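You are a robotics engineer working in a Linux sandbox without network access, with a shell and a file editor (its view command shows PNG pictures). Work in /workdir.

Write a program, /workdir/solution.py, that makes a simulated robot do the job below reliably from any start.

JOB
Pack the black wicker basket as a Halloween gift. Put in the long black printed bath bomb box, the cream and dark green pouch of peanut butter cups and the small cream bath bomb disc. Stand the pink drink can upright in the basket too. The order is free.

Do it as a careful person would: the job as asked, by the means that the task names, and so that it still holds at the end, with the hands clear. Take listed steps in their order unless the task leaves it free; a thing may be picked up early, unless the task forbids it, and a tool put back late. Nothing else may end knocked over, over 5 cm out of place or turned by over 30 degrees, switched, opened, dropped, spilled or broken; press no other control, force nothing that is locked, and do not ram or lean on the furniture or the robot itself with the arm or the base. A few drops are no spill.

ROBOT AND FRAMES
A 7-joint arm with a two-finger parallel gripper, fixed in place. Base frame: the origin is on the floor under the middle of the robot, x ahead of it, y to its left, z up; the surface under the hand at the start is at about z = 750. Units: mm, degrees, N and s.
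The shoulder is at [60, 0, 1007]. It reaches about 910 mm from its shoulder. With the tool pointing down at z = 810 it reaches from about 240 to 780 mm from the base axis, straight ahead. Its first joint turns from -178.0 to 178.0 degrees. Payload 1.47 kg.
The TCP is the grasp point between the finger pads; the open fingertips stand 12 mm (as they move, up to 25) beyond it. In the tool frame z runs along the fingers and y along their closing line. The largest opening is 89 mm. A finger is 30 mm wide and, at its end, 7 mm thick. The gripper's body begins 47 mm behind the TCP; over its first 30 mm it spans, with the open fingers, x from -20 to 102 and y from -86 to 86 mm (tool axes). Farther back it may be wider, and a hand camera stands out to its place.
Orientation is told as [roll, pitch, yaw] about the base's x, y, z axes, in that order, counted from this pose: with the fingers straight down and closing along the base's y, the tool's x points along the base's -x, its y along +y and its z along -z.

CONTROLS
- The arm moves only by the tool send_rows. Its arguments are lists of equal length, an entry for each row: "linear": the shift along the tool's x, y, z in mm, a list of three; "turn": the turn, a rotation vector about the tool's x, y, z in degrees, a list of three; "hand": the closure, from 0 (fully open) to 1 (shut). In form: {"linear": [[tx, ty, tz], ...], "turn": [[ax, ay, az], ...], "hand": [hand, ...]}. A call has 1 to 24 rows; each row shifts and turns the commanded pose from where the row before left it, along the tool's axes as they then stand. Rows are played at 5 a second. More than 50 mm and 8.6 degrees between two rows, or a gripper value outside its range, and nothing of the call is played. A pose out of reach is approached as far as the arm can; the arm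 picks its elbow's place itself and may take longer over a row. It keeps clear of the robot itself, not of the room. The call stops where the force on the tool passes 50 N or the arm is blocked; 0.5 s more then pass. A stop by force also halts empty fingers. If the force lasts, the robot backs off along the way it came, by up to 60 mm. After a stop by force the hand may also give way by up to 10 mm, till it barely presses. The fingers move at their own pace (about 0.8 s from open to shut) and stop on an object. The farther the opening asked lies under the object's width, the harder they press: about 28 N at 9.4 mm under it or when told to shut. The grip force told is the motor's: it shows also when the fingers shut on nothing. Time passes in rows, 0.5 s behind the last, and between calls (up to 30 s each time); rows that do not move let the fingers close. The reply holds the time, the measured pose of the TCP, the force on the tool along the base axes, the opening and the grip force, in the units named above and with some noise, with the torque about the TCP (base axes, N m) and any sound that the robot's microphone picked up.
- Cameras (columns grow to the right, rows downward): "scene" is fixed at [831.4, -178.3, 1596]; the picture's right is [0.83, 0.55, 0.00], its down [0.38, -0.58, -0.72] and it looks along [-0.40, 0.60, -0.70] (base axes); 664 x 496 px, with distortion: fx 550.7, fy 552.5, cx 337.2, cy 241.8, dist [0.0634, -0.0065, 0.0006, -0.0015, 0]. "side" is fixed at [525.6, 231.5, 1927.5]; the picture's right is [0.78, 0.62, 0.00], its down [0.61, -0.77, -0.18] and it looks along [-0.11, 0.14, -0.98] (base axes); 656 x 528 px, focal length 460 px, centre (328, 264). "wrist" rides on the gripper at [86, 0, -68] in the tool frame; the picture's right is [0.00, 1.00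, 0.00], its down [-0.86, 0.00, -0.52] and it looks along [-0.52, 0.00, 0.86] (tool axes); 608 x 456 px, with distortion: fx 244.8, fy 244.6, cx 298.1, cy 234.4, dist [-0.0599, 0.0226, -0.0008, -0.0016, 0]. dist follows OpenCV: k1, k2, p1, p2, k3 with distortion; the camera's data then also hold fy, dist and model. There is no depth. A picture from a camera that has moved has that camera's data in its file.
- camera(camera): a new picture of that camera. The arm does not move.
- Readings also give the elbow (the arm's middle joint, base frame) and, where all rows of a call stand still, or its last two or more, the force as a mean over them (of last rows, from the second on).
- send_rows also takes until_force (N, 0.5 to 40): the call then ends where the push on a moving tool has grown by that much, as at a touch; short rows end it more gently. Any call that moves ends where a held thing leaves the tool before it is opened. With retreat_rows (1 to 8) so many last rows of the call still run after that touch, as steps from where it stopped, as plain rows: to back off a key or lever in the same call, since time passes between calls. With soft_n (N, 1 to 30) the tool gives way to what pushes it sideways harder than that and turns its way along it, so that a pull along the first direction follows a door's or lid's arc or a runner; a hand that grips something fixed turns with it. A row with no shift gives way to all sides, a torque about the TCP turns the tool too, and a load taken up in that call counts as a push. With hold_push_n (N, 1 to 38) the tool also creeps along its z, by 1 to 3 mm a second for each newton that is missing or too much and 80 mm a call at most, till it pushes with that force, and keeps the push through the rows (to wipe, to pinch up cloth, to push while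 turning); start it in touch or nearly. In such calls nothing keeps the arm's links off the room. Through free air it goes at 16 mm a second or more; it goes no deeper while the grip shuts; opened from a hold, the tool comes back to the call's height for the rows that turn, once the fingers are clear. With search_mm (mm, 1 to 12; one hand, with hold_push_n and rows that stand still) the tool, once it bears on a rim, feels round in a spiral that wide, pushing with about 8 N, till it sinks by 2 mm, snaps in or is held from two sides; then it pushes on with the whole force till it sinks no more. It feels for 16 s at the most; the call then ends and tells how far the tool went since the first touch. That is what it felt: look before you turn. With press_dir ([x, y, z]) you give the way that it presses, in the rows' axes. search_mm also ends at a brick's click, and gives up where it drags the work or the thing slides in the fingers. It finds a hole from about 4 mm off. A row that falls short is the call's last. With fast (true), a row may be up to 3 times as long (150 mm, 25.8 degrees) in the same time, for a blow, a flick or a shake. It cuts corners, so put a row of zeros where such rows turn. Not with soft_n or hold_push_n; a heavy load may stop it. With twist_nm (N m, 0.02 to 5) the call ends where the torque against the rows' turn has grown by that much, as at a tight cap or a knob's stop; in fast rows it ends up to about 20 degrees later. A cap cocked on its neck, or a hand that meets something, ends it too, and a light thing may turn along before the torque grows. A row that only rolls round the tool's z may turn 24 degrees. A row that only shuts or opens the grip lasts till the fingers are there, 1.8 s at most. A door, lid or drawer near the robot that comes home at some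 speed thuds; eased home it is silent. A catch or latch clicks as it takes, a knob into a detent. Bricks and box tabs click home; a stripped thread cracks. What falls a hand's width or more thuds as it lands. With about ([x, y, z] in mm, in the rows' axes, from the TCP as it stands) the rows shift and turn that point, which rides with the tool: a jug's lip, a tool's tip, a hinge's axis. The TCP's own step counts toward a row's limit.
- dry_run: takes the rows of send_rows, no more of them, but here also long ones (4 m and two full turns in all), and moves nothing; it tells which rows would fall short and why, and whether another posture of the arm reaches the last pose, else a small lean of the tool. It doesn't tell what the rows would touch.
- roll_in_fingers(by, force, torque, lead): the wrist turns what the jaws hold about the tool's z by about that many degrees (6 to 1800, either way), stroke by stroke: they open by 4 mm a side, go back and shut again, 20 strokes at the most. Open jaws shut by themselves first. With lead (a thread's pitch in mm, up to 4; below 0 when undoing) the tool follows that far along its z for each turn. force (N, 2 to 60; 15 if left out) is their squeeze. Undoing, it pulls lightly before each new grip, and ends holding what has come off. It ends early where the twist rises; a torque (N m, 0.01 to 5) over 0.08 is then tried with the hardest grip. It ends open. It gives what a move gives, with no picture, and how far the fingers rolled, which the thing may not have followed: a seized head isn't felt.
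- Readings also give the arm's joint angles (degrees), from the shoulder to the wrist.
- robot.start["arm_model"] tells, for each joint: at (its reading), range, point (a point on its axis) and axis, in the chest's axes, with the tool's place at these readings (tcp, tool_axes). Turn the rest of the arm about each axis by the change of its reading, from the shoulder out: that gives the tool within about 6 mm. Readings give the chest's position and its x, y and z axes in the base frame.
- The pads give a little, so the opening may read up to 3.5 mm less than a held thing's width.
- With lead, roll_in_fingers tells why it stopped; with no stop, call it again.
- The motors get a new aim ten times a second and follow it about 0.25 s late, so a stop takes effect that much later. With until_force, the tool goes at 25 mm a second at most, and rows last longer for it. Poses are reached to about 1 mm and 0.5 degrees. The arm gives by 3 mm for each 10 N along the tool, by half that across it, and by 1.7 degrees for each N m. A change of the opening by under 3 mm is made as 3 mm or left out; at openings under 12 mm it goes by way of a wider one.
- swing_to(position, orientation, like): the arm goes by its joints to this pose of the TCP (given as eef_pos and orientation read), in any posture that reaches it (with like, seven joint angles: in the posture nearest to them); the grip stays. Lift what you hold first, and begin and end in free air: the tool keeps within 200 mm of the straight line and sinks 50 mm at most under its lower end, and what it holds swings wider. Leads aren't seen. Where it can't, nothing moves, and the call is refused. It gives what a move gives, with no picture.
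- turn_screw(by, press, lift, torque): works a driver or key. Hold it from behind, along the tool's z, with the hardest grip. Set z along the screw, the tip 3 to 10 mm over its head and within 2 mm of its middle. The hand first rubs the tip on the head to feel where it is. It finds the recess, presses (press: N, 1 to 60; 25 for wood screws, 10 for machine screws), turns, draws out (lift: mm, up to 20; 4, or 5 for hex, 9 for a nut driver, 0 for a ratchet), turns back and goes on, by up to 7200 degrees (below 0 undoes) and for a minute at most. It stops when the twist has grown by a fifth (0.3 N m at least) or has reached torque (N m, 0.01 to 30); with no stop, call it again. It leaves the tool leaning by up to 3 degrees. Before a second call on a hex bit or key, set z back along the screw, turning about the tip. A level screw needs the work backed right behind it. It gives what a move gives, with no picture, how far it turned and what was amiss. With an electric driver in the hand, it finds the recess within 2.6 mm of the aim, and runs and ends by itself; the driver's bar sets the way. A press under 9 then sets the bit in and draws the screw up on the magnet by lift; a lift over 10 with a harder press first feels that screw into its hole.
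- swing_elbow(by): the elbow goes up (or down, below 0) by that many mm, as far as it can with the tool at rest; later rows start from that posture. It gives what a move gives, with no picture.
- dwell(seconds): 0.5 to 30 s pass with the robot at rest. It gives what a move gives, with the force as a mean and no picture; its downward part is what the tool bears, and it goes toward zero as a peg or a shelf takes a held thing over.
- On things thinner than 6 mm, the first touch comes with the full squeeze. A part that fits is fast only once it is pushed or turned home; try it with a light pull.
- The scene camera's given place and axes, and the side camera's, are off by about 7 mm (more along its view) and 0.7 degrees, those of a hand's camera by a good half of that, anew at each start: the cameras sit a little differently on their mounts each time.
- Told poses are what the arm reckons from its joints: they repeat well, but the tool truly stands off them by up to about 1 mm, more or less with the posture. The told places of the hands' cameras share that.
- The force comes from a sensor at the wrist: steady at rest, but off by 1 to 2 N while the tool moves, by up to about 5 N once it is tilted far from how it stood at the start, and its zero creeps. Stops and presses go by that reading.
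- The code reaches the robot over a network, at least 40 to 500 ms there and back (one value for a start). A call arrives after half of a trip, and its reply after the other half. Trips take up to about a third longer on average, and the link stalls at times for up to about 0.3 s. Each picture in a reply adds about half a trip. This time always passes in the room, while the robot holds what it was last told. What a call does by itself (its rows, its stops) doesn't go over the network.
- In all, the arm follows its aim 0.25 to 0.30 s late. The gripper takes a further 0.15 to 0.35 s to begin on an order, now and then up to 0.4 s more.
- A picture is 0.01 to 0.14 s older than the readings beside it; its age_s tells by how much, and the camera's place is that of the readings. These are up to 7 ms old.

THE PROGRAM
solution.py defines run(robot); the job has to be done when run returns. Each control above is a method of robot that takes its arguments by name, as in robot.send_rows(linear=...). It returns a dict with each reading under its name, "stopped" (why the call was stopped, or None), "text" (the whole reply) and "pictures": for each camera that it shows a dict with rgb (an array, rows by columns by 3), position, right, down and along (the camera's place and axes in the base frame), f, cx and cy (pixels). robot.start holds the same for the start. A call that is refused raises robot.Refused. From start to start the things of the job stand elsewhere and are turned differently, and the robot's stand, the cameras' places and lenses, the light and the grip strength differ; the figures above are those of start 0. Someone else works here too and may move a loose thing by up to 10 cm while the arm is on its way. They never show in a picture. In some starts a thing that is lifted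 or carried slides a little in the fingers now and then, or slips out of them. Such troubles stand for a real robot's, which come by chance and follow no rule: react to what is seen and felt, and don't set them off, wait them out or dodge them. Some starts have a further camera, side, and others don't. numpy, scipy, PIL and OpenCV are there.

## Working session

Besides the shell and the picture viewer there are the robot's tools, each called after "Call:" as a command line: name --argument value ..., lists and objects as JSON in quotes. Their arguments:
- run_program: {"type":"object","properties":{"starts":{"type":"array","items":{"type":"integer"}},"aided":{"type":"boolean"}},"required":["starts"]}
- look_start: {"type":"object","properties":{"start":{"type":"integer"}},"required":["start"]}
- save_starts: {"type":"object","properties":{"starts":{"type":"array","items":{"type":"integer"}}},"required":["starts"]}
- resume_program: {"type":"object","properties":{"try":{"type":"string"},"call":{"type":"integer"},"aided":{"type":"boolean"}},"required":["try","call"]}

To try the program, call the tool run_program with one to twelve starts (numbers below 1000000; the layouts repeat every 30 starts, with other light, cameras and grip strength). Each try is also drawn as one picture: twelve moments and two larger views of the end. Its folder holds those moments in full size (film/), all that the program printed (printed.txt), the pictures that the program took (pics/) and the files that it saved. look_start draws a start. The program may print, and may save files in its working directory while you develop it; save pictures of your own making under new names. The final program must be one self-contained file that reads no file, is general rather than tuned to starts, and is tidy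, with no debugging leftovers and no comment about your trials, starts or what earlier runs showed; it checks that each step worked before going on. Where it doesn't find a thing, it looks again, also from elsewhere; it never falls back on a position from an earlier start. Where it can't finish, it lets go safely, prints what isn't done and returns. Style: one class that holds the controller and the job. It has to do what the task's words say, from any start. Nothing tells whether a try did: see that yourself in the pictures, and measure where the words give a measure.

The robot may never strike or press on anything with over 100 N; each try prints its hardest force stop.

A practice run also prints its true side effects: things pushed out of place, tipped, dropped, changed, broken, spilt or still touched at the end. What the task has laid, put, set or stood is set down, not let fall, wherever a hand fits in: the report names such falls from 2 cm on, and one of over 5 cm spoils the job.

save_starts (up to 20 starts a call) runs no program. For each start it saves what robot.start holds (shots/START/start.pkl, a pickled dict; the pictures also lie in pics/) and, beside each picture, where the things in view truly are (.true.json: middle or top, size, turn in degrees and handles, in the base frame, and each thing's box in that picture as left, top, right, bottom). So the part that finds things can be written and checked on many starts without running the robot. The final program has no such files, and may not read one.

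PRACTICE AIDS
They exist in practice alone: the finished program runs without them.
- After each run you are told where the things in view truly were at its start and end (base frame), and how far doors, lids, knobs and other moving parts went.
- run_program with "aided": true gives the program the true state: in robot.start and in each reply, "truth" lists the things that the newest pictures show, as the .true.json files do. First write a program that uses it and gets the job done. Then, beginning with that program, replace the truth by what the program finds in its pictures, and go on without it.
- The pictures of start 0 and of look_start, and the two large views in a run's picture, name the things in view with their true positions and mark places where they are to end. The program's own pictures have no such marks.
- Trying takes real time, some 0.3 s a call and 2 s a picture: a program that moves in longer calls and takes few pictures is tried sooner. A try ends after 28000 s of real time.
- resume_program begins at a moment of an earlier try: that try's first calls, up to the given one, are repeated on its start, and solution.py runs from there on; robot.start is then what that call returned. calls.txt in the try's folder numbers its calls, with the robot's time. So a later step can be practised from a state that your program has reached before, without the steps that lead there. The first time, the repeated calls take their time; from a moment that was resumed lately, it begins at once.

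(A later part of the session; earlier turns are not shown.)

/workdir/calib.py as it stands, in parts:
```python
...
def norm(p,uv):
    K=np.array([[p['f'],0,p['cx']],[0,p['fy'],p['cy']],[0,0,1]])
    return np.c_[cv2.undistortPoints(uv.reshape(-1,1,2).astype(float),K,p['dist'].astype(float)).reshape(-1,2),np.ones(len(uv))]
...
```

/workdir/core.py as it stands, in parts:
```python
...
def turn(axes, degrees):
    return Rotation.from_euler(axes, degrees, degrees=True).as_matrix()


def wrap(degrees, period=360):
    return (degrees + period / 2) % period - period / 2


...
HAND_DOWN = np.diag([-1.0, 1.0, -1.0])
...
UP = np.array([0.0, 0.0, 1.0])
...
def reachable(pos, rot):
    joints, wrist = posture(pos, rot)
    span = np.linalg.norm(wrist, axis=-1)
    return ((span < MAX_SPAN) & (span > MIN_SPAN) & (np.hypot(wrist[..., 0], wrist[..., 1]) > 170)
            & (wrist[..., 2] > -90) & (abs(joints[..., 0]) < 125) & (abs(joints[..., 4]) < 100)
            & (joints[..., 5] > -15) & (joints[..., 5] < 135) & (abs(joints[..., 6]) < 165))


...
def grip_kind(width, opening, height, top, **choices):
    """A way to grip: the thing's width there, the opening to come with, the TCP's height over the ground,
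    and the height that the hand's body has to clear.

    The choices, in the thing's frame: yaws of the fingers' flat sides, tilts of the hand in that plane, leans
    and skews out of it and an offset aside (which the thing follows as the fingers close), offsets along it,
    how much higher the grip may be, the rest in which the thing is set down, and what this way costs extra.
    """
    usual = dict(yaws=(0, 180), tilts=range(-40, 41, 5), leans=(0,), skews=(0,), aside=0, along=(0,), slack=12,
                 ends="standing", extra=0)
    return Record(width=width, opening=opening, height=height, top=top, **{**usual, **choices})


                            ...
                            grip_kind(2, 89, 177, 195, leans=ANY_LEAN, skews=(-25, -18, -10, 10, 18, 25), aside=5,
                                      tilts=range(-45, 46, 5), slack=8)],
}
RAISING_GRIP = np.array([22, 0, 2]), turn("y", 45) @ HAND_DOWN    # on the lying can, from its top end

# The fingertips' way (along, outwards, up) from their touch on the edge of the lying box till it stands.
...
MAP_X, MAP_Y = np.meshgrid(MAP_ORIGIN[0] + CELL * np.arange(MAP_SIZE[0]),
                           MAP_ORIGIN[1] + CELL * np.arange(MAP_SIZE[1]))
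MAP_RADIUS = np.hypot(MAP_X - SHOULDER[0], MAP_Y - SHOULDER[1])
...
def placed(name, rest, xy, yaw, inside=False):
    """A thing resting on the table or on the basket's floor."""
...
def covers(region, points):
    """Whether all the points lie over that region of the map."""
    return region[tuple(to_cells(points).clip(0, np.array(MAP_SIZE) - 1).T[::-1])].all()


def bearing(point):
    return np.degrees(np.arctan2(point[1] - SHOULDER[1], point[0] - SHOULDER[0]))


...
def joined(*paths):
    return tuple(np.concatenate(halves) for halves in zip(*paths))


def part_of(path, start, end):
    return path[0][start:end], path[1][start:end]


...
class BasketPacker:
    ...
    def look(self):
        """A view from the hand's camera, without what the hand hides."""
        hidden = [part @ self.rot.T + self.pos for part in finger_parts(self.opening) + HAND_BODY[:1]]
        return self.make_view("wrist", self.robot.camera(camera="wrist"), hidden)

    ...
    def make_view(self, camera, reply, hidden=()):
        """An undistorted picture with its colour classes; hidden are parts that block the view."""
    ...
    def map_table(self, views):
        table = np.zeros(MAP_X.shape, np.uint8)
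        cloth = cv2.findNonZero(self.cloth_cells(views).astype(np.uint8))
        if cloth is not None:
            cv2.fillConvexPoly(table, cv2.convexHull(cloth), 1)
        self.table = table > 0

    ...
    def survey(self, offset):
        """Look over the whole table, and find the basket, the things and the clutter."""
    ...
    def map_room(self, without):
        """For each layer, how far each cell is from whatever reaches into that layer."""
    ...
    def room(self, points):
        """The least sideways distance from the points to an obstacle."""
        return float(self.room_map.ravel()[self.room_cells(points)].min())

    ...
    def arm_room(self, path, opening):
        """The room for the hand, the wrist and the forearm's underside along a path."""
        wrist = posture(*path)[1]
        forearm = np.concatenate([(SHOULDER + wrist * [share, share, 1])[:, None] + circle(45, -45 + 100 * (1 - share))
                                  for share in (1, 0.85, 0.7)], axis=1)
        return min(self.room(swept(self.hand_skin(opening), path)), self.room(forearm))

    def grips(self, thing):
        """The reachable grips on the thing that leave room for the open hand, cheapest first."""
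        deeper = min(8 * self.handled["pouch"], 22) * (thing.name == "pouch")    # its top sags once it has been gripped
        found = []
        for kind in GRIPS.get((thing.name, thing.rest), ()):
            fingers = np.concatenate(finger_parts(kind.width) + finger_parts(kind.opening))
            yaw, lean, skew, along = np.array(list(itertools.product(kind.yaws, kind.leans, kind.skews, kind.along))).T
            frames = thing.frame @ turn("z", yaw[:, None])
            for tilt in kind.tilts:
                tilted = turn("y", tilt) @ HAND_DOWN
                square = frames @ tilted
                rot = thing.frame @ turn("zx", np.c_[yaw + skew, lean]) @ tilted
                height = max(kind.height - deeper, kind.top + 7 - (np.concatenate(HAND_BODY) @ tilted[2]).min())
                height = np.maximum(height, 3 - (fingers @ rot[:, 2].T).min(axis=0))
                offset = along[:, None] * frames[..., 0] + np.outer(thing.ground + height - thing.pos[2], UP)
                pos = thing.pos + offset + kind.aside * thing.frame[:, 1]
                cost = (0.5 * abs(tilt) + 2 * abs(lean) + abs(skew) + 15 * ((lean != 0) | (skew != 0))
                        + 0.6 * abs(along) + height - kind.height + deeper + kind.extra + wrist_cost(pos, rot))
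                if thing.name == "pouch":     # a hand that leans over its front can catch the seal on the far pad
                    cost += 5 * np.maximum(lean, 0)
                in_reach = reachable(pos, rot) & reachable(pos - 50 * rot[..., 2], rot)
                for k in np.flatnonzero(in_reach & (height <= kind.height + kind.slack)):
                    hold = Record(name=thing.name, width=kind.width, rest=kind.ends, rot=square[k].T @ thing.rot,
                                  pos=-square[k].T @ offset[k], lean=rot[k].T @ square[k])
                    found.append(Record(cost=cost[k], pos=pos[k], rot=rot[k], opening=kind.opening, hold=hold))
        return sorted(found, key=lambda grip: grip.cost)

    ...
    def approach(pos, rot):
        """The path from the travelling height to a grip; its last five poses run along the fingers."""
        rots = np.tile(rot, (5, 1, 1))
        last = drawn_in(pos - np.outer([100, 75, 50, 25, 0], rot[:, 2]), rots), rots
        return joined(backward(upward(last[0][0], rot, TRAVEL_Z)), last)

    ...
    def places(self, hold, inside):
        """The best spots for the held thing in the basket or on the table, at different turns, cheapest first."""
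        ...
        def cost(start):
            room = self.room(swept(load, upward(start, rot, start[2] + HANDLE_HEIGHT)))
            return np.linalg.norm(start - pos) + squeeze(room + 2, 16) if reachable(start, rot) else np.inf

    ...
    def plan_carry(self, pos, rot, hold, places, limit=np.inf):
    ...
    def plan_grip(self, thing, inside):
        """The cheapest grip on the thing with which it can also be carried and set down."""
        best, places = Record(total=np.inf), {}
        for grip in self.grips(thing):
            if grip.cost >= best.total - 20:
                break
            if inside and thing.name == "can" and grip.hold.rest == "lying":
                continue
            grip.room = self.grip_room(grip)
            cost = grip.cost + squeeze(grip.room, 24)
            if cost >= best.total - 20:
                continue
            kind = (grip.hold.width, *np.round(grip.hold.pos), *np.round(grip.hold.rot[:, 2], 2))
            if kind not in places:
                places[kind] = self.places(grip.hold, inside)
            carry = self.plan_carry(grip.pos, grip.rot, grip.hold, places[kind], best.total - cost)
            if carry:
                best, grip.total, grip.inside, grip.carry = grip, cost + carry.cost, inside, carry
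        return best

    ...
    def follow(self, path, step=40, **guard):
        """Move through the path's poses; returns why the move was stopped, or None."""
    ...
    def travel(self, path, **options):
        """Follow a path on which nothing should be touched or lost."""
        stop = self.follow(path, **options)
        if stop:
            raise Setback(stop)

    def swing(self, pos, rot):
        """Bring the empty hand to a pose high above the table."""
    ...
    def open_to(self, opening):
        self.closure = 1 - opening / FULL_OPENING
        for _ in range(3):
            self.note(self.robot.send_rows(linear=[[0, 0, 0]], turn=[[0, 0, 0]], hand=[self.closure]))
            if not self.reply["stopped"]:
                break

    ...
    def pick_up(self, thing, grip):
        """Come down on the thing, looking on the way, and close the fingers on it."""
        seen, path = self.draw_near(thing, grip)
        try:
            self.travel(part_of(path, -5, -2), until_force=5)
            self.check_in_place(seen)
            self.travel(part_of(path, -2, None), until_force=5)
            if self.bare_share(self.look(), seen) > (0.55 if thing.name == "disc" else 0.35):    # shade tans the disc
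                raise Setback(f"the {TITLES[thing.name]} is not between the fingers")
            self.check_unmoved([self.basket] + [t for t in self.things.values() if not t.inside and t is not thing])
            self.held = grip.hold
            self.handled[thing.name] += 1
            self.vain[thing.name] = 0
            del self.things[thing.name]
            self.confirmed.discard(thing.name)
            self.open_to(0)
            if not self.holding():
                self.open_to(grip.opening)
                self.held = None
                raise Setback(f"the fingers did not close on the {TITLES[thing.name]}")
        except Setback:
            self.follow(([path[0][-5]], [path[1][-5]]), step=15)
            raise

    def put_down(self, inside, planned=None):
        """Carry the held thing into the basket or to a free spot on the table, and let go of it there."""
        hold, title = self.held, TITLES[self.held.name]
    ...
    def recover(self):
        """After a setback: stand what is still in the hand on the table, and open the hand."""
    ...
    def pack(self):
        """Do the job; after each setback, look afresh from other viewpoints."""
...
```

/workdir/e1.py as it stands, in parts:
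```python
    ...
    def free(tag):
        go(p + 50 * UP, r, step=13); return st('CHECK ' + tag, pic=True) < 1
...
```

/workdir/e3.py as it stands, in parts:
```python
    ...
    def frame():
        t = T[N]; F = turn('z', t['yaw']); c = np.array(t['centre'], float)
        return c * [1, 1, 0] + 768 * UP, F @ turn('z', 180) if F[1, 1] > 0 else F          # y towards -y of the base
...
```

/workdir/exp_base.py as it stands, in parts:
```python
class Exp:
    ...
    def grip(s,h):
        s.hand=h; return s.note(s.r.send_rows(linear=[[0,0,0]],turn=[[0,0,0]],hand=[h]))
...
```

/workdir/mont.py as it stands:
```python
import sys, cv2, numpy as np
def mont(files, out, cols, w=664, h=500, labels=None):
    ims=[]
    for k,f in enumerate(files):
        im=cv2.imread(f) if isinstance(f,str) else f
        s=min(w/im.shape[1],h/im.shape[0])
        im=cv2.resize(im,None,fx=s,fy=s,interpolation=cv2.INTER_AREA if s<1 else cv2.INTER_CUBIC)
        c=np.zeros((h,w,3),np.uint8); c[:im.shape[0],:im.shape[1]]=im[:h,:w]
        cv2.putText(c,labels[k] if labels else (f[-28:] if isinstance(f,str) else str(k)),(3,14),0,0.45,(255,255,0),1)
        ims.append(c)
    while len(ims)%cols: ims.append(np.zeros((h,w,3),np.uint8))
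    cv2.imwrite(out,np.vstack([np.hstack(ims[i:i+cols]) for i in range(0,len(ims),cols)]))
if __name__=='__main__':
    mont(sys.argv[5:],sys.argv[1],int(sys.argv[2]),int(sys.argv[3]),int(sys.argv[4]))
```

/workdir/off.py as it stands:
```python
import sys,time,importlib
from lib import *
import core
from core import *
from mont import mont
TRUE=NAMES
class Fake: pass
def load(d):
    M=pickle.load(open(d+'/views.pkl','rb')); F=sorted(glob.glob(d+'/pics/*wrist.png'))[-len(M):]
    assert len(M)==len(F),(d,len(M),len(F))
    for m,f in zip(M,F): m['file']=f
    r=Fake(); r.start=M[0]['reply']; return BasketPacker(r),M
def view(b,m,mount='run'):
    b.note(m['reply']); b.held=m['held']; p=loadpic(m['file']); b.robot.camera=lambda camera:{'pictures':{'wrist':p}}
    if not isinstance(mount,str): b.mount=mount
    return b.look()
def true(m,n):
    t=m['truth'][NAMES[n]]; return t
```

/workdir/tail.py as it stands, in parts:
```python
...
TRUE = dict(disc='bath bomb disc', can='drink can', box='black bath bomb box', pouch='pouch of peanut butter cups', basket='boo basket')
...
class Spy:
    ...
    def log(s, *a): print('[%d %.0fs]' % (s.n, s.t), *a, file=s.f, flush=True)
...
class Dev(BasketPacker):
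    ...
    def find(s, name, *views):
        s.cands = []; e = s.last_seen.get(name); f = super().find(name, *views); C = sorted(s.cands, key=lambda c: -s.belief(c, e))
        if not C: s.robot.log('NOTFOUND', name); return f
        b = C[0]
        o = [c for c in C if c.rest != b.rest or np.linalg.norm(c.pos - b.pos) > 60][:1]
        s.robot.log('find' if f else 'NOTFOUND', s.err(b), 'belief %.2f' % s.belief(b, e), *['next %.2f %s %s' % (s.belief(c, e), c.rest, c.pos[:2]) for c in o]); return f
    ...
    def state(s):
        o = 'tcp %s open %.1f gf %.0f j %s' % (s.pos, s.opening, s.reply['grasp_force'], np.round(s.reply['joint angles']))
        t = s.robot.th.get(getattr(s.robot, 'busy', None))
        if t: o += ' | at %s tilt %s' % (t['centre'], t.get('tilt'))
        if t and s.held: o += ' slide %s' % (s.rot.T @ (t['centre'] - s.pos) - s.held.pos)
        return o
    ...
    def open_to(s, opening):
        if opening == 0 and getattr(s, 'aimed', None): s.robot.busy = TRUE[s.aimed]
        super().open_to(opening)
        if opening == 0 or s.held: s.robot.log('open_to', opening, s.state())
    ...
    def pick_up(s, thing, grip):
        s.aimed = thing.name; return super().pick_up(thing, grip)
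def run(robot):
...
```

```bash
cd /workdir && grep -l "RES" runs/*/log.txt | while read f; do d=$(dirname $f); if grep -q "touch\|shut\|dragged\|lie\|lying" $f; then echo "== $d"; grep RES $f | cut -c1-190 | sed -E "s/'//g; s/\.0\b//g" | head -9; fi; done | head -90; ls -la exp_lie.py t_lie.py
```

```text
== runs/018_start10
[6 39s] RES touch [-0.1  0.4 -7. ] box [700, 179, 768] -168 90 tcp [698.7  48.  800.2] open 39.6 f [0.1, -0.2, 0.3]
[7 40s] RES 15 box [700, 179, 768] -168 90 tcp [699.8  38.5 800. ] open 39.6 f [0, 0, 0.1]
[8 42s] RES 30 box [700, 179, 768] -168 90 tcp [700.2  28.6 798. ] open 39.6 f [-0.2, -0.1, 0.2]
[9 43s] RES 45 box [700, 179, 768] -168 90 tcp [701.3  19.4 792.8] open 39.6 f [-0.1, 0.1, -0.2]
[10 44s] RES 60 box [700, 179, 768] -168 90 tcp [701.9  12.8 786.3] open 39.6 f [0.3, 0.1, 0.3]
[11 45s] RES 75 box [700, 179, 768] -168 90 tcp [702.5   6.9 778.9] open 39.6 f [0.1, -0.1, 0.1]
== runs/019_start10
[5 34s] RES over box [700, 179, 768] -168 90 tcp [698.5  47.4 813. ] open 39.6 f [0.1, 0.2, 0.3]
[9 38s] RES over box [700, 179, 768] -168 90 tcp [714.3 113.7 813.6] open 39.6 f [0.1, 0, 0.8]
[11 42s] RES touch [ 0.6 -0.2  1. ] box [700, 179, 768] -168 90 tcp [714.5 113.6 808.2] open 39.6 f [-0.2, 0, 0.8]
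[12 43s] RES 15 box [700, 179, 768] -168 90 tcp [714.9 104.5 807.6] open 39.6 f [0.3, -0.3, 0]
[13 44s] RES 30 box [700, 179, 768] -168 90 tcp [718.   95.1 805.6] open 39.6 f [0.3, 0.2, 0.1]
[14 45s] RES 45 box [700, 179, 768] -168 90 tcp [720.1  86.6 801.5] open 39.6 f [-0.3, 0.2, 0]
[15 46s] RES 60 box [700, 179, 768] -168 90 tcp [720.7  79.2 794.2] open 39.6 f [0.1, -0.1, 0.3]
[16 48s] RES 75 box [700, 179, 768] -168 90 tcp [722.9  73.2 785.4] open 39.6 f [0.4, -0.9, -0.3]
[17 51s] RES off box [700, 179, 768] -168 90 tcp [729.4  44.5 795.8] open 39.6 f [0, -0.1, -0.2]
== runs/020_start10
[2 39s] RES over box [700, 179, 768] -168 90 tcp [713.7 113.7 813.2] open 39.6 f [0.1, -0.1, 0.3]
[4 43s] RES touch [ 0.5 -0.1  0.8] box [700, 179, 768] -168 90 tcp [714.4 113.7 808. ] open 39.6 f [-0.3, 0, 1.2]
[5 44s] RES pressed box [700, 179, 768] -168 90 tcp [714.6 113.7 807.8] open 39.6 f [-0.1, -0.5, 4]
[6 45s] RES 15 box [702, 173, 781] -168 75 tcp [716.8 104.5 806.7] open 39.6 f [-1.2, -0.2, 3.2]
[7 46s] RES 30 box [704, 162, 793] -168 58 tcp [718.6  93.6 804.2] open 39.6 f [-0.3, -0.4, 3.8]
[8 48s] RES 45 box [707, 150, 803] -169 40 tcp [719.9  86.5 798.5] open 39.6 f [-0.2, -0.2, 1.1]
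[9 49s] RES 60 box [701, 183, 768] -169 90 tcp [721.5  78.9 791.1] open 39.6 f [0.1, 0.2, 0]
[10 50s] RES 75 box [701, 183, 768] -169 90 tcp [722.6  74.2 783.8] open 39.6 f [-0.1, 0.5, 0.3]
[11 53s] RES off box [701, 183, 768] -169 90 tcp [728.8  44.5 793.3] open 39.6 f [0, 0.2, -0.1]
== runs/021_start10
[2 42s] RES touch 8 10 [ 0.3  0.  -6.2] box [700, 179, 768] -168 90 tcp [713.8 115.5 802.1] open 88.8 f [0.4, 0.1, 0.3]
[3 44s] RES [ 4. -4.] box [700, 179, 768] -168 90 tcp [713.8 111.6 798.7] open 88.8 f [0.1, 0.1, 0.6]
[4 45s] RES [16. -5.] box [700, 179, 768] -168 90 tcp [716.4  99.5 796.9] open 88.8 f [0.1, -0.1, -0.1]
[5 46s] RES [ 23. -12.] box [700, 179, 768] -168 90 tcp [717.6  92.7 790.3] open 88.8 f [0, -0.3, 0.1]
[6 47s] RES [ 24. -21.] box [700, 179, 768] -168 90 tcp [718.6  91.9 781.6] open 88.8 f [-0.1, 0.1, 0]
[7 48s] RES [ 24. -28.] box [700, 179, 768] -168 90 tcp [717.8  92.  774.1] open 88.8 f [-0.1, -0.3, 0.2]
[9 51s] RES end box [700, 179, 768] -168 90 tcp [723.   68.4 778.7] open 88.8 f [-0.1, -0.2, 0.1]
[11 55s] RES touch 3 10 [-0.1 -0.  -4. ] box [700, 179, 768] -168 90 tcp [714.4 110.6 803.4] open 88.8 f [-0.1, 0.2, -0.2]
[12 56s] RES [ 4. -4.] box [700, 179, 768] -168 90 tcp [715.3 107.  798.8] open 88.8 f [0.1, -0.1, 0]
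== runs/022_start10
[3 42s] RES touch 8 10 [0.8 0.3 0.6] box [700, 179, 768] -168 90 f [0, 0.1, 1.5]
[4 43s] RES [ 4. -4.] box [701, 177, 773] -168 85 f [-1.1, 0.2, 5.5]
[5 45s] RES [16. -5.] box [703, 166, 790] -168 64 f [-0.6, -0.3, 4.6]
[6 46s] RES [ 23. -12.] box [704, 153, 805] -170 30 f [0.4, -0.2, 1]
[7 47s] RES [ 24. -21.] box [697, 197, 768] -170 90 f [0, 0, 0]
[8 48s] RES [ 24. -28.] box [697, 197, 768] -170 90 f [0.1, 0.1, -0.1]
[10 50s] RES end box [697, 197, 768] -170 90 f [-0.1, -0.1, 0.1]
[12 55s] RES touch 3 10 [ 1.  -0.3  0.7] box [697, 197, 768] -170 90 f [-0.5, -0.2, 1.8]
[13 56s] RES [ 4. -4.] box [698, 195, 773] -170 84 f [-1.7, -0.2, 5.8]
== runs/025_start8
[4 49s] RES touch {centre: [704, 224, 771]} tcp [709.2 259.8 781.4] open 70.5 f [1.2, 0.2, 3.1]
[6 51s] RES press {centre: [704, 225, 772]} tcp [709.3 260.1 779.2] open 70.8 f [1.2, -0.2, 5.9]
[7 54s] RES shut {centre: [705, 235, 775]} tcp [707.7 261.7 781.8] open 1.7 f [-2.6, -0.6, 8]
[9 57s] RES up {centre: [759, 230, 774]} tcp [699.7 132.7 914.4] open 0 f [0.4, 0.3, -0.5]
[11 59s] RES lifted 0.52 {centre: [758, 229, 773]} tcp [699.9 132.4 974.2] open 0 f [0.6, 0.1, -0.6]
[14 68s] RES down {centre: [758, 229, 773]} tcp [699.6 132.1 875. ] open 0 f [0.8, 0.3, -0.3]
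[17 72s] RES free 0.04 {centre: [758, 229, 773]} tcp [699.8 132.7 925.7] open 88.4 f [0.8, 0.3, 0]
== runs/026_start8
[4 49s] RES touch {centre: [704, 224, 772]} tcp [709.8 274.8 777.1] open 89 f [1, -0.1, 2.9]
[6 50s] RES press {centre: [704, 224, 772]} tcp [709.5 274.4 774.8] open 89 f [1, -0.6, 5.3]
[7 53s] RES shut {centre: [705, 215, 776]} tcp [706.6 234.8 783.9] open 4.3 f [0.4, 4.2, 8]
[9 56s] RES up {centre: [694, 84, 860]} tcp [698.   91.9 918.5] open 4.1 f [0.7, 0.5, -2.2]
[11 58s] RES lifted 2.21 {centre: [688, 85, 917]} tcp [698.2  91.2 977.9] open 2.9 f [0.3, -0.2, -2.5]
[14 65s] RES down {centre: [697, 177, 774]} tcp [698.9  90.8 906. ] open 0 f [0.6, -0.1, -0.4]
[17 69s] RES free 0.47 {centre: [697, 176, 774]} tcp [698.9  90.9 955.8] open 88.7 f [0.7, 0.1, -0.6]
== runs/028_start8
[6 50s] RES dragged {centre: [658, 111, 772]} tcp [654.4  67.8 891.5] open 59.7 f [0.2, 0.4, -0.5]
[10 58s] RES touch [ 0.6  2.  -0.8] {centre: [658, 113, 771]} tcp [664.1 176.  773.3] open 89 f [0.4, 1.2, 5.6]
[12 61s] RES shut {centre: [659, 110, 776]} tcp [663.3 146.3 777.2] open 2 f [1, 3.1, 8]
[15 64s] RES up -0.97 {centre: [648, -7, 827]} tcp [652.    3.9 884.2] open 2 f [0.4, 1.1, 1]
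[19 68s] RES free 0.11 {centre: [657, 74, 774]} tcp [651.5   3.5 943.1] open 88.7 f [0.5, 0.3, 0]
[21 71s] RES end {centre: [657, 74, 774]} tcp [ 640.5  129.7 1060.3] open 88.7 f [0.6, 0.2, -0.2]
-rw-r--r-- 1 agent agent 2132 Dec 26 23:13 exp_lie.py
-rw-r--r-- 1 agent agent 1331 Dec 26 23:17 t_lie.py
```

```bash
cd /workdir && ls runs/028_start8/pics runs/026_start8/pics runs/027_start8/pics runs/028_start8/film| grep -v json | tr '\n' ' '; cat runs/027_start8/log.txt | cut -c1-200 | head; python - <<'E'
import glob
from mont import mont
F=sorted(glob.glob('runs/028_start8/pics/*wrist.png'))[1:]+sorted(glob.glob('runs/026_start8/pics/*wrist.png'))[1:]
print(F); mont(F[:12],'v/a.png',4,400,300)
E
```

```text
runs/026_start8/pics: 034_wrist.png 038_wrist.png 043_wrist.png 050_wrist.png  runs/028_start8/film: 00_40s.png 01_47s.png 02_47s.png 03_52s.png 04_52s.png 05_58s.png 06_58s.png 07_63s.png 08_63s.png 09_69s.png 10_69s.png 11_71s.png  runs/028_start8/pics: 035_wrist.png 042_wrist.png 044_wrist.png 048_wrist.png 054_wrist.png [1 43s] Traceback (most recent call last):
  File "solution.py", line 1223, in run
    go(tcp(89, 22, 90), r); opn(89); go(tcp(89, 22, 25), r); go(tcp(89, 22, -4), r, step=2, until_force=12); st('touch', d.pos - tcp(89, 22, 0)); d.look()
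    ~~^^^^^^^^^^^^^^^^^^^^
  File "solution.py", line 1215, in go
    def go(pos, rot, **k): return d.follow(([np.array(pos, float)], [rot]), **k)
                                  ~~~~~~~~^^^^^^^^^^^^^^^^^^^^^^^^^^^^^^^^^^^^^^
  File "solution.py", line 943, in follow
    raise Setback("the arm fell short of a pose")
<run_path>.Setback: the arm fell short of a pose
['runs/028_start8/pics/042_wrist.png', 'runs/028_start8/pics/044_wrist.png', 'runs/028_start8/pics/048_wrist.png', 'runs/028_start8/pics/054_wrist.png', 'runs/026_start8/pics/038_wrist.png', 'runs/026_start8/pics/043_wrist.png', 'runs/026_start8/pics/050_wrist.png']ls: cannot access 'runs/027_start8/pics': No such file or directory
```

View /workdir/v/a.png

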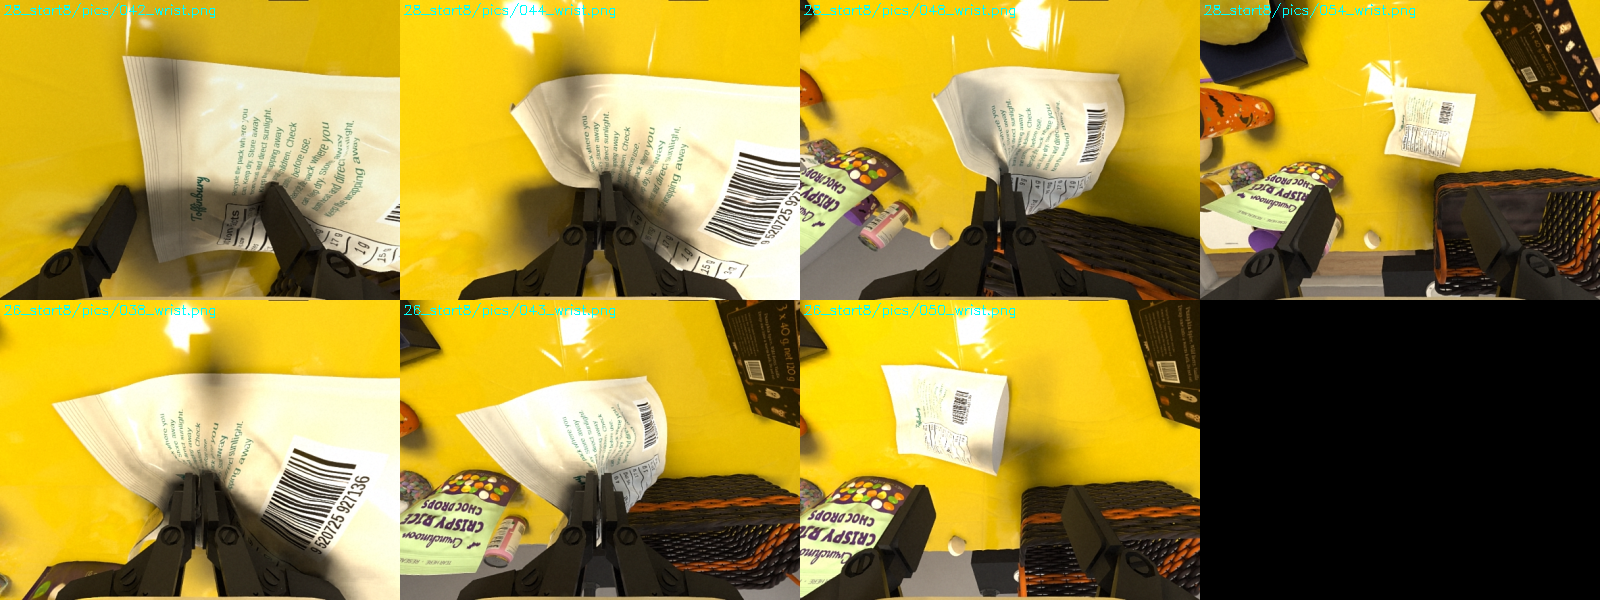

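```bash
cd /workdir && cp core.py core_v11.py && python - <<'E'
s=open('core.py').read()
def rep(a,b):
    global s
    assert s.count(a)==1,(s.count(a),a)
    s=s.replace(a,b)
rep('''    how much higher the grip may be, the rest in which the thing is set down, and what this way costs extra.
    """
    usual = dict(yaws=(0, 180), tilts=range(-40, 41, 5), leans=(0,), skews=(0,), aside=0, along=(0,), slack=12,
                 ends="standing", extra=0)
''','''    how much higher the grip may be, the rest in which the thing is set down, what this way costs extra, and
    for a thing that comes to hang from the fingers, the move that raises it.
    """
    usual = dict(yaws=(0, 180), tilts=range(-40, 41, 5), leans=(0,), skews=(0,), aside=0, along=(0,), slack=12,
                 ends="standing", extra=0, hoist=None)
''')
rep('''                                      tilts=range(-45, 46, 5), slack=8)],
''','''                                      tilts=range(-45, 46, 5), slack=8)],
    ("pouch", "lying"): [grip_kind(3, 89, 26, 50, leans=range(-18, 19, 6), tilts=range(-30, 31, 10), aside=-76,
                                   slack=16, hoist=(0, 70, 160))],    # scooping up its seal
''')
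rep('''        deeper = min(8 * self.handled["pouch"], 22) * (thing.name == "pouch")    # its top sags once it has been gripped
''','''        sags = (thing.name, thing.rest) == ("pouch", "standing")    # once it has been gripped
        deeper = min(8 * self.handled["pouch"], 22) * sags
''')
rep('''                    found.append(Record(cost=cost[k], pos=pos[k], rot=rot[k], opening=kind.opening, hold=hold))
''','''                    if kind.hoist:
                        hold.rot, hold.pos = square[k].T @ thing.frame, square[k].T @ (-POUCH_HANG * UP)
                    found.append(Record(cost=cost[k], pos=pos[k], rot=rot[k], opening=kind.opening, hold=hold,
                                        hoist=thing.frame @ (kind.hoist or (0, 0, 0))))
''')
rep('''RAISING_GRIP = ''','''POUCH_HANG = 62    # how far the pouch's middle hangs under a grip that has scooped up its seal
RAISING_GRIP = ''')
rep("self.plan_carry(grip.pos, grip.rot, grip.hold, places[kind]","self.plan_carry(grip.pos + grip.hoist, grip.rot, grip.hold, places[kind]")
rep('''            self.travel(part_of(path, -2, None), until_force=5)
''','''            self.travel(part_of(path, -2, None), until_force=10 if grip.hoist.any() else 5)
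''')
rep('''            self.follow(([path[0][-5]], [path[1][-5]]), step=15)
            raise
''','''            self.follow(([path[0][-5]], [path[1][-5]]), step=15)
            raise
        if grip.hoist.any():
            self.travel(([self.pos + grip.hoist], [self.rot]), step=10)
''')
open('core.py','w').write(s)
E
cat > exp_flat.py <<'E'

def run(robot):
    spy = Spy(robot); d = Dev(spy); T = spy.th; N = TRUE['pouch']
    import builtins
    globals()['print'] = lambda *a, **k: builtins.print(*a, **k) if k else (spy.log('PRINT', *a), builtins.print(*[str(x)[:70] for x in a]))
    for n in ('disc', 'box', 'can'): d.vain[n] = 5
    try:
        if robot.start.get('t', 0) < 1:
            d.map_table([d.make_view(c, robot.start) for c in robot.start['pictures']]); d.survey(0)
            for k in range(2):
                p = d.things['pouch']; d.map_room('pouch'); opts = []
                for s in (1, -1):
                    lie = placed('pouch', 'lying', p.pos + s * 125 * p.frame[:, 1], p.yaw + 90 + 90 * s); pts = d.skins['pouch'] @ lie.rot.T + lie.pos
                    for yaw, tilt in itertools.product((90, 270, 0, 180), (0, 15, -15, 30, -30)):
                        rot = turn('z', bearing(p.pos)) @ turn('y', tilt) @ turn('z', -bearing(p.pos)) @ p.frame @ turn('z', yaw) @ HAND_DOWN
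                        a = p.pos * [1, 1, 0] + 915 * UP - s * 62 * p.frame[:, 1]; b = a + s * 190 * p.frame[:, 1] - 50 * UP
                        path = joined(d.approach(a, rot), (np.linspace(a, b, 8), np.tile(rot, (8, 1, 1))))
                        if reachable(*path).all() and covers(d.table, pts) and d.arm_room(path, 30) > 5: opts.append((min(d.room(pts), 30) + np.random.default_rng(int(p.pos[0]) + s).random() * 9, s, path)); break
                spy.log('opts', [o[:2] for o in opts])
                if opts and max(o[0] for o in opts) > 12: break
                if k: return
                g = d.plan_grip(p, False); d.pick_up(p, g); d.put_down(False, g.carry)
            _, s, path = max(opts, key=lambda o: o[0]); spy.busy = N
            d.swing(path[0][0], path[1][0]); d.open_to(30); d.travel(part_of(path, 0, -8)); d.travel(part_of(path, -8, None), step=12); d.recover(); d.look()
            spy.log('RES knocked', s, 'top at', round(wrap(p.yaw + 90 + 90 * s)), T[N]['centre'])
            d.last_seen['pouch'] = d.pos; del d.things['pouch']
        else: spy.start = spy.camera(camera='scene'); d.last_seen['pouch'] = d.pos
        d.handled['pouch'] = 1; spy.start = spy.camera(camera='scene'); d.pack()
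    except Exception: spy.log(traceback.format_exc()); builtins.print(traceback.format_exc()[-300:])
    spy.log('RES end', T[N]['centre']); pickle.dump(spy.views, open('views.pkl', 'wb'))
E
python - <<'E'
s=open('/workdir/tail.py').read()
s=s.replace("""o = [c for c in C if c.rest != b.rest or np.linalg.norm(c.pos - b.pos) > 60][:1]""","""o = [c for c in C if c.rest != b.rest or np.linalg.norm(c.pos - b.pos) > 60 or (name, b.rest) == ('pouch', 'lying') and abs(wrap(c.yaw - b.yaw)) > 90][:1]""")
s=s.replace("""        o = 'tcp %s open %.1f gf %.0f j %s' % (s.pos, s.opening, s.reply['grasp_force'], np.round(s.reply['joint angles']))""","""        o = 'tcp %s open %.1f f %s' % (s.pos, s.opening, s.reply['force'])""")
s=s.replace("""        if opening == 0 and getattr(s, 'aimed', None): s.robot.busy = TRUE[s.aimed]
""","""        if opening == 0 and getattr(s, 'aimed', None): s.robot.busy = TRUE[s.aimed]; s.robot.log('before', s.state())
""")
s=s.replace("""        s.aimed = thing.name; return super().pick_up(thing, grip)""","""        s.aimed = thing.name; super().pick_up(thing, grip)
        if grip.hoist.any(): s.look(); s.robot.log('hoisted', s.state())""")
open('/workdir/tail.py','w').write(s)
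E
cat core.py tail.py exp_flat.py > solution.py; python -c "import solution"
```

```text
(no output)
```

Call:
run_program --starts '[2,5,12,17]' --aided true

```text
start 2: the program ran to its end; ended at 77 s after 45 calls; force stops 0; side effects: none; picture: runs/073_start2/film.png
truly, at the start (base frame, mm): black bath bomb box middle [578.0, 571.0, 804.0], turned -24.0 degrees; boo basket middle [449.0, 279.0, 846.0], turned 135.0 degrees; pouch of peanut butter cups middle [735.0, 137.0, 847.0], turned -53.0 degrees; drink can middle [185.0, 515.0, 807.0], turned 11.0 degrees; basket top [449.0, 279.0, 756.0], turned 135.0 degrees; bath bomb disc middle [158.0, 415.0, 773.0], turned 162.0 degrees
truly, at the end (base frame, mm): black bath bomb box middle [578.0, 571.0, 804.0], turned -24.0 degrees; boo basket middle [449.0, 279.0, 846.0], turned 135.0 degrees; pouch of peanut butter cups middle [753.0, 147.0, 845.0]; drink can middle [185.0, 515.0, 807.0], turned 11.0 degrees; basket top [449.0, 279.0, 756.0], turned 135.0 degrees; bath bomb disc middle [158.0, 415.0, 773.0], turned 162.0 degrees; wooden gift tag middle [799.0, 304.0, 752.0], turned 85.0 degrees; ink pad middle [738.0, -54.0, 757.0], turned 135.0 degrees; ink pad lid middle [687.0, -105.0, 753.0], turned to 180.0 degrees (shut 0.0, open 180.0); wooden gift tag middle [856.0, -85.0, 752.0], turned 129.0 degrees; wooden gift tag middle [838.0, 378.0, 752.0], turned 143.0 degrees; boo stamp middle [774.0, -159.0, 786.0], turned 145.0 degrees; pumpkin lamp middle [902.0, -230.0, 824.0], turned 135.0 degrees
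truly, parts that move: bath bomb box flap turns from 0 (shut) to 150 (open) degrees: 0 at the start, 0 to 0 on the way, 0 at the end; ink pad lid turns from 0 (shut) to 180 (open) degrees: 180 at the start, 180 to 180 on the way, 180 at the end

start 5: the program ran to its end; ended at 101 s after 45 calls; force stops 0; side effects: none; picture: runs/073_start5/film.png
truly, at the start (base frame, mm): black bath bomb box middle [434.0, 668.0, 804.0], turned -83.0 degrees; boo basket middle [414.0, 315.0, 846.0], turned 135.0 degrees; pouch of peanut butter cups middle [797.0, 160.0, 847.0], turned 131.0 degrees; drink can middle [91.0, 470.0, 807.0], turned 123.0 degrees; basket top [414.0, 315.0, 756.0], turned 135.0 degrees; bath bomb disc middle [127.0, 608.0, 773.0], turned 163.0 degrees
truly, at the end (base frame, mm): black bath bomb box middle [434.0, 668.0, 804.0], turned -83.0 degrees; boo basket middle [414.0, 315.0, 846.0], turned 135.0 degrees; pouch of peanut butter cups middle [767.0, 153.0, 844.0]; drink can middle [91.0, 470.0, 807.0], turned 123.0 degrees; basket top [414.0, 315.0, 756.0], turned 135.0 degrees; bath bomb disc middle [127.0, 608.0, 773.0], turned 163.0 degrees; wooden gift tag middle [764.0, 339.0, 752.0], turned 85.0 degrees; ink pad middle [703.0, -18.0, 757.0], turned 135.0 degrees; wooden gift tag middle [820.0, -50.0, 752.0], turned 129.0 degrees; ink pad lid middle [652.0, -69.0, 753.0], turned to 180.0 degrees (shut 0.0, open 180.0); wooden gift tag middle [803.0, 414.0, 752.0], turned 143.0 degrees; boo stamp middle [739.0, -124.0, 786.0], turned 145.0 degrees; pumpkin lamp button middle [910.0, -151.0, 761.0], slid to -0.0 (shut 0.0, open 2.0); pumpkin lamp middle [866.0, -194.0, 824.0], turned 135.0 degrees;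 jar candle middle [1103.0, 339.0, 799.0], turned 143.0 degrees; navy gift box middle [1096.0, 389.0, 816.0], turned 135.0 degrees
truly, parts that move: bath bomb box flap turns from 0 (shut) to 150 (open) degrees: 0 at the start, 0 to 0 on the way, 0 at the end; ink pad lid turns from 0 (shut) to 180 (open) degrees: 180 at the start, 180 to 180 on the way, 180 at the end; pumpkin lamp button slides from 0 (shut) to 2 (open) mm: -0 at the start, -0 to -0 on the way, -0 at the end

start 12: the program ran to its end; ended at 81 s after 45 calls; force stops 0; side effects: none; picture: runs/073_start12/film.png
truly, at the start (base frame, mm): black bath bomb box middle [547.0, 596.0, 804.0], turned -164.0 degrees; boo basket middle [484.0, 244.0, 846.0], turned 135.0 degrees; pouch of peanut butter cups middle [793.0, 127.0, 847.0], turned 171.0 degrees; drink can middle [300.0, 505.0, 807.0], turned 69.0 degrees; basket top [484.0, 244.0, 756.0], turned 135.0 degrees; bath bomb disc middle [269.0, 378.0, 773.0], turned 136.0 degrees
truly, at the end (base frame, mm): black bath bomb box middle [547.0, 596.0, 804.0], turned -164.0 degrees; boo basket middle [484.0, 244.0, 846.0], turned 135.0 degrees; pouch of peanut butter cups middle [779.0, 79.0, 845.0]; drink can middle [300.0, 505.0, 807.0], turned 69.0 degrees; basket top [484.0, 244.0, 756.0], turned 135.0 degrees; bath bomb disc middle [269.0, 378.0, 773.0], turned 136.0 degrees; ink pad middle [774.0, -89.0, 757.0], turned 135.0 degrees; wooden gift tag middle [834.0, 269.0, 752.0], turned 85.0 degrees; ink pad lid middle [723.0, -140.0, 753.0], turned to 180.0 degrees (shut 0.0, open 180.0); wooden gift tag middle [891.0, -120.0, 752.0], turned 129.0 degrees; boo stamp middle [810.0, -194.0, 786.0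], turned 145.0 degrees; wooden gift tag middle [873.0, 343.0, 752.0], turned 143.0 degrees; pumpkin lamp middle [937.0, -265.0, 824.0], turned 135.0 degrees; pumpkin lamp button middle [981.0, -221.0, 761.0], slid to -0.0 (shut 0.0, open 2.0)
truly, parts that move: bath bomb box flap turns from 0 (shut) to 150 (open) degrees: 0 at the start, 0 to 0 on the way, 0 at the end; ink pad lid turns from 0 (shut) to 180 (open) degrees: 180 at the start, 180 to 180 on the way, 180 at the end; pumpkin lamp button slides from 0 (shut) to 2 (open) mm: -0 at the start, -0 to -0 on the way, -0 at the end

start 17: the program ran to its end; ended at 74 s after 45 calls; force stops 0; side effects: none; picture: runs/073_start17/film.png
truly, at the start (base frame, mm): black bath bomb box middle [704.0, 525.0, 804.0], turned 31.0 degrees; boo basket middle [414.0, 315.0, 846.0], turned 135.0 degrees; pouch of peanut butter cups middle [816.0, 86.0, 847.0], turned -146.0 degrees; drink can middle [54.0, 657.0, 807.0], turned -13.0 degrees; basket top [414.0, 315.0, 756.0], turned 135.0 degrees; bath bomb disc middle [134.0, 501.0, 773.0], turned -65.0 degrees
truly, at the end (base frame, mm): black bath bomb box middle [704.0, 525.0, 804.0], turned 31.0 degrees; boo basket middle [414.0, 315.0, 846.0], turned 135.0 degrees; pouch of peanut butter cups middle [749.0, 146.0, 845.0]; drink can middle [54.0, 657.0, 807.0], turned -13.0 degrees; basket top [414.0, 315.0, 756.0], turned 135.0 degrees; bath bomb disc middle [134.0, 501.0, 773.0], turned -65.0 degrees; ink pad middle [703.0, -18.0, 757.0], turned 135.0 degrees; wooden gift tag middle [764.0, 339.0, 752.0], turned 85.0 degrees; wooden gift tag middle [820.0, -50.0, 752.0], turned 129.0 degrees; ink pad lid middle [652.0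, -69.0, 753.0], turned to 180.0 degrees (shut 0.0, open 180.0); wooden gift tag middle [803.0, 414.0, 752.0], turned 143.0 degrees; boo stamp middle [739.0, -124.0, 786.0], turned 145.0 degrees; pumpkin lamp middle [866.0, -194.0, 824.0], turned 135.0 degrees; pumpkin lamp button middle [910.0, -151.0, 761.0], slid to -0.0 (shut 0.0, open 2.0); jar candle middle [1103.0, 339.0, 799.0], turned 143.0 degrees; navy gift box middle [1096.0, 389.0, 816.0], turned 135.0 degrees
truly, parts that move: ink pad lid turns from 0 (shut) to 180 (open) degrees: 180 at the start, 180 to 180 on the way, 180 at the end; pumpkin lamp button slides from 0 (shut) to 2 (open) mm: -0 at the start, -0 to -0 on the way, -0 at the end
```

```bash
cd /workdir && grep -h opts runs/073_*/log.txt; python - <<'E'
s=open('exp_flat.py').read()
s=s.replace("""                g = d.plan_grip(p, False);""","""                free = cv2.distanceTransform(np.uint8((d.room_map[3] > 3) & d.table), cv2.DIST_L2, 5) * (MAP_RADIUS > 400) * (MAP_RADIUS < 600); i = free.argmax()
                d.last_seen['pouch'] = np.array([MAP_X.flat[i], MAP_Y.flat[i], 850]); spy.log('free', d.last_seen['pouch'], free.max() * 4)
                g = d.plan_grip(p, False);""")
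s=s.replace("                if k: return\n","                if k and opts and max(o[0] for o in opts) > 3: break\n                if k: return\n")
open('exp_flat.py','w').write(s)
E
cat core.py tail.py exp_flat.py > solution.py
```

```text
[22 29s] opts [(8.193957521265963, 1), (0.8243706281870173, -1)]
[45 81s] opts [(1.266086632785164, 1)]
[22 26s] opts [(4.628445068411614, -1)]
[45 74s] opts [(8.515494801825978, 1), (8.165947306073658, -1)]
[22 25s] opts [(5.9323695182230995, 1), (8.098443685505782, -1)]
[45 77s] opts [(2.4715901512214904, -1)]
[22 38s] opts [(3.9293100360701514, 1)]
[45 101s] opts [(1.9601508450453873, 1), (8.515494801825978, -1)]
```

Call:
run_program --starts '[2,5,3,9]' --aided true

```text
start 2: the program ran to its end; ended at 481 s after 265 calls; force stops 0; side effects: none; picture: runs/074_start2/film.png
truly, at the start (base frame, mm): black bath bomb box middle [578.0, 571.0, 804.0], turned -24.0 degrees; boo basket middle [449.0, 279.0, 846.0], turned 135.0 degrees; pouch of peanut butter cups middle [735.0, 137.0, 847.0], turned -53.0 degrees; drink can middle [185.0, 515.0, 807.0], turned 11.0 degrees; basket top [449.0, 279.0, 756.0], turned 135.0 degrees; bath bomb disc middle [158.0, 415.0, 773.0], turned 162.0 degrees
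truly, at the end (base frame, mm): black bath bomb box middle [578.0, 571.0, 804.0], turned -24.0 degrees; boo basket middle [449.0, 279.0, 846.0], turned 135.0 degrees; pouch of peanut butter cups middle [774.0, -3.0, 776.0]; drink can middle [185.0, 515.0, 807.0], turned 11.0 degrees; basket top [449.0, 279.0, 756.0], turned 135.0 degrees; bath bomb disc middle [158.0, 415.0, 773.0], turned 162.0 degrees; ink pad middle [746.0, -53.0, 757.0], turned 127.0 degrees; ink pad lid middle [689.0, -96.0, 753.0], turned to 180.0 degrees (shut 0.0, open 180.0); boo stamp middle [779.0, -168.0, 786.0], turned 141.0 degrees; pumpkin lamp middle [902.0, -230.0, 824.0], turned 135.0 degrees; wooden gift tag middle [882.0, -133.0, 752.0], turned 137.0 degrees
truly, parts that move: bath bomb box flap turns from 0 (shut) to 150 (open) degrees: 0 at the start, 0 to 0 on the way, 0 at the end; ink pad lid turns from 0 (shut) to 180 (open) degrees: 180 at the start, 179.9 to 180 on the way, 180 at the end
Setback: the arm fell short of a pose.
Setback: there is no way to grip and carry the pouch of peanut butter 
Setback: stopped in row 2: the force on the tool changed by as much as
Setback: stopped in row 2: the force on the tool changed by as much as
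Setback: stopped in row 2: the force on the tool changed by as much as
Setback: stopped in row 2: the force on the tool changed by as much as
Not done: the bath bomb disc is not packed; the bath bomb box is not p

start 5: the program ran to its end; ended at 130 s after 46 calls; force stops 0; side effects: none; picture: runs/074_start5/film.png
truly, at the start (base frame, mm): black bath bomb box middle [434.0, 668.0, 804.0], turned -83.0 degrees; boo basket middle [414.0, 315.0, 846.0], turned 135.0 degrees; pouch of peanut butter cups middle [797.0, 160.0, 847.0], turned 131.0 degrees; drink can middle [91.0, 470.0, 807.0], turned 123.0 degrees; basket top [414.0, 315.0, 756.0], turned 135.0 degrees; bath bomb disc middle [127.0, 608.0, 773.0], turned 163.0 degrees
truly, at the end (base frame, mm): black bath bomb box middle [434.0, 668.0, 804.0], turned -83.0 degrees; boo basket middle [414.0, 315.0, 846.0], turned 135.0 degrees; pouch of peanut butter cups middle [299.0, 614.0, 843.0]; drink can middle [91.0, 470.0, 807.0], turned 123.0 degrees; basket top [414.0, 315.0, 756.0], turned 135.0 degrees; bath bomb disc middle [127.0, 608.0, 773.0], turned 163.0 degrees; pouch of crispy chocolates middle [166.0, 753.0, 845.0], turned 123.0 degrees; bath bomb box flap middle [450.0, 542.0, 803.0], turned to 0.0 degrees (shut 0.0, open 150.0); tumbler lid middle [212.0, 940.0, 920.0], turned 145.0 degrees; halloween tumbler middle [212.0, 940.0, 836.0], turned 145.0 degrees; candy jar lid middle [35.0, 884.0, 862.0], turned 135.0 degrees; candy jar middle [35.0, 884.0, 807.0], turned 135.0 degrees; treat tub middle [-57.0, 728.0, 785.0], turned 135.0 degrees; candy corn plush toy middle [419.0, 1073.0, 871.0], turned 135.0 degrees
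truly, parts that move: bath bomb box flap turns from 0 (shut) to 150 (open) degrees: 0 at the start, 0 to 0 on the way, 0 at the end; ink pad lid turns from 0 (shut) to 180 (open) degrees: 180 at the start, 180 to 180 on the way, 180 at the end

start 3: the program ran to its end; ended at 1472 s after 837 calls; force stops 0; side effects: none; picture: runs/074_start3/film.png
truly, at the start (base frame, mm): black bath bomb box middle [829.0, 120.0, 804.0], turned 1.0 degrees; boo basket middle [415.0, 80.0, 846.0], turned 90.0 degrees; pouch of peanut butter cups middle [606.0, -325.0, 847.0], turned 108.0 degrees; drink can middle [714.0, 397.0, 807.0], turned 4.0 degrees; basket top [415.0, 80.0, 756.0], turned 90.0 degrees; bath bomb disc middle [362.0, 546.0, 773.0], turned -9.0 degrees
truly, at the end (base frame, mm): black bath bomb box middle [829.0, 120.0, 804.0], turned 1.0 degrees; boo basket middle [415.0, 80.0, 846.0], turned 90.0 degrees; pouch of peanut butter cups middle [513.0, -346.0, 773.0]; drink can middle [714.0, 397.0, 807.0], turned 4.0 degrees; basket top [415.0, 80.0, 756.0], turned 90.0 degrees; bath bomb disc middle [362.0, 546.0, 773.0], turned -9.0 degrees; ink pad middle [384.0, -360.0, 757.0], turned 90.0 degrees; wooden gift tag middle [680.0, -150.0, 752.0], turned 40.0 degrees; wooden gift tag middle [445.0, -465.0, 752.0], turned 84.0 degrees
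truly, parts that move: pumpkin lamp button slides from 0 (shut) to 2 (open) mm: -0 at the start, -0 to -0 on the way, -0 at the end; ink pad lid turns from 0 (shut) to 180 (open) degrees: 180 at the start, 180 to 180 on the way, 180 at the end; bath bomb box flap turns from 0 (shut) to 150 (open) degrees: 0 at the start, 0 to 0 on the way, 0 at the end
Setback: stopped in row 14: the held thing left the tool; the commande
Setback: the fingers did not close on the pouch of peanut butter cups.
Setback: the fingers did not close on the pouch of peanut butter cups.
Setback: the fingers did not close on the pouch of peanut butter cups.
Setback: the fingers did not close on the pouch of peanut butter cups.
Setback: the fingers did not close on the pouch of peanut butter cups.
Setback: the fingers did not close on the pouch of peanut butter cups.
Setback: the fingers did not close on the pouch of peanut butter cups.
Setback: the fingers did not close on the pouch of peanut butter cups.
Setback: the fingers did not close on the pouch of peanut butter cups.
Setback: the fingers did not close on the pouch of peanut butter cups.
Setback: the fingers did not close on the pouch of peanut butter cups.
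Setback: the fingers did not close on the pouch of peanut butter cups.
Setback: the fingers did not close on the pouch of peanut butter cups.
Setback: the fingers did not close on the pouch of peanut butter cups.
Setback: the fingers did not close on the pouch of peanut butter cups.
Setback: the fingers did not close on the pouch of peanut butter cups.
Setback: the fingers did not close on the pouch of peanut butter cups.
Setback: the fingers did not close on the pouch of peanut butter cups.
Setback: the fingers did not close on the pouch of peanut butter cups.
Not done: the bath bomb disc is not packed; the bath bomb box is not p

start 9: the program ran to its end; ended at 428 s after 185 calls; force stops 0; side effects: peanut pouch on the floor; peanut pouch was dropped, not set down; pouch of peanut butter cups was let fall 88 cm into its place; picture: runs/074_start9/film.png
truly, at the start (base frame, mm): black bath bomb box middle [657.0, -483.0, 804.0], turned 49.0 degrees; boo basket middle [350.0, -237.0, 846.0], turned 45.0 degrees; pouch of peanut butter cups middle [184.0, -627.0, 847.0], turned 175.0 degrees; drink can middle [711.0, -135.0, 807.0], turned 10.0 degrees; basket top [350.0, -237.0, 756.0], turned 45.0 degrees; bath bomb disc middle [466.0, 22.0, 773.0], turned 152.0 degrees
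truly, at the end (base frame, mm): black bath bomb box middle [657.0, -483.0, 804.0], turned 49.0 degrees; boo basket middle [350.0, -237.0, 846.0], turned 45.0 degrees; pouch of peanut butter cups middle [445.0, 355.0, 20.0]; drink can middle [711.0, -135.0, 807.0], turned 10.0 degrees; basket top [350.0, -237.0, 756.0], turned 45.0 degrees; bath bomb disc middle [466.0, 22.0, 773.0], turned 152.0 degrees; candy jar lid middle [919.0, 141.0, 862.0], turned 45.0 degrees; treat tub middle [840.0, 205.0, 785.0], turned 82.0 degrees; candy jar middle [919.0, 141.0, 807.0], turned 45.0 degrees; kitchen scale middle [912.0, 325.0, 759.0], turned 45.0 degrees; pouch of crispy chocolates middle [788.0, 11.0, 845.0], turned 33.0 degrees; kitchen scale tare button middle [1012.0, 303.0, 769.0], slid to -0.0 (shut 0.0, open 2.0); tumbler lid middle [976.0, -36.0, 920.0], turned 55.0 degrees
truly, parts that move: bath bomb box flap turns from 0 (shut) to 150 (open) degrees: 0 at the start, 0 to 0 on the way, 0 at the end; pumpkin lamp button slides from 0 (shut) to 2 (open) mm: -0 at the start, -0 to -0 on the way, -0 at the end; ink pad lid turns from 0 (shut) to 180 (open) degrees: 180 at the start, 180 to 180 on the way, 180 at the end; kitchen scale tare button slides from 0 (shut) to 2 (open) mm: -0 at the start, -0 to -0 on the way, -0 at the end
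Setback: the pouch of peanut butter cups is not where it was.
Setback: the pouch of peanut butter cups is not where it was.
Setback: there is no way to grip and carry the pouch of peanut butter 
Setback: the pouch of peanut butter cups is not where it was.
Setback: the pouch of peanut butter cups is not where it was.
Not done: the bath bomb disc is not packed; the bath bomb box is not p
```

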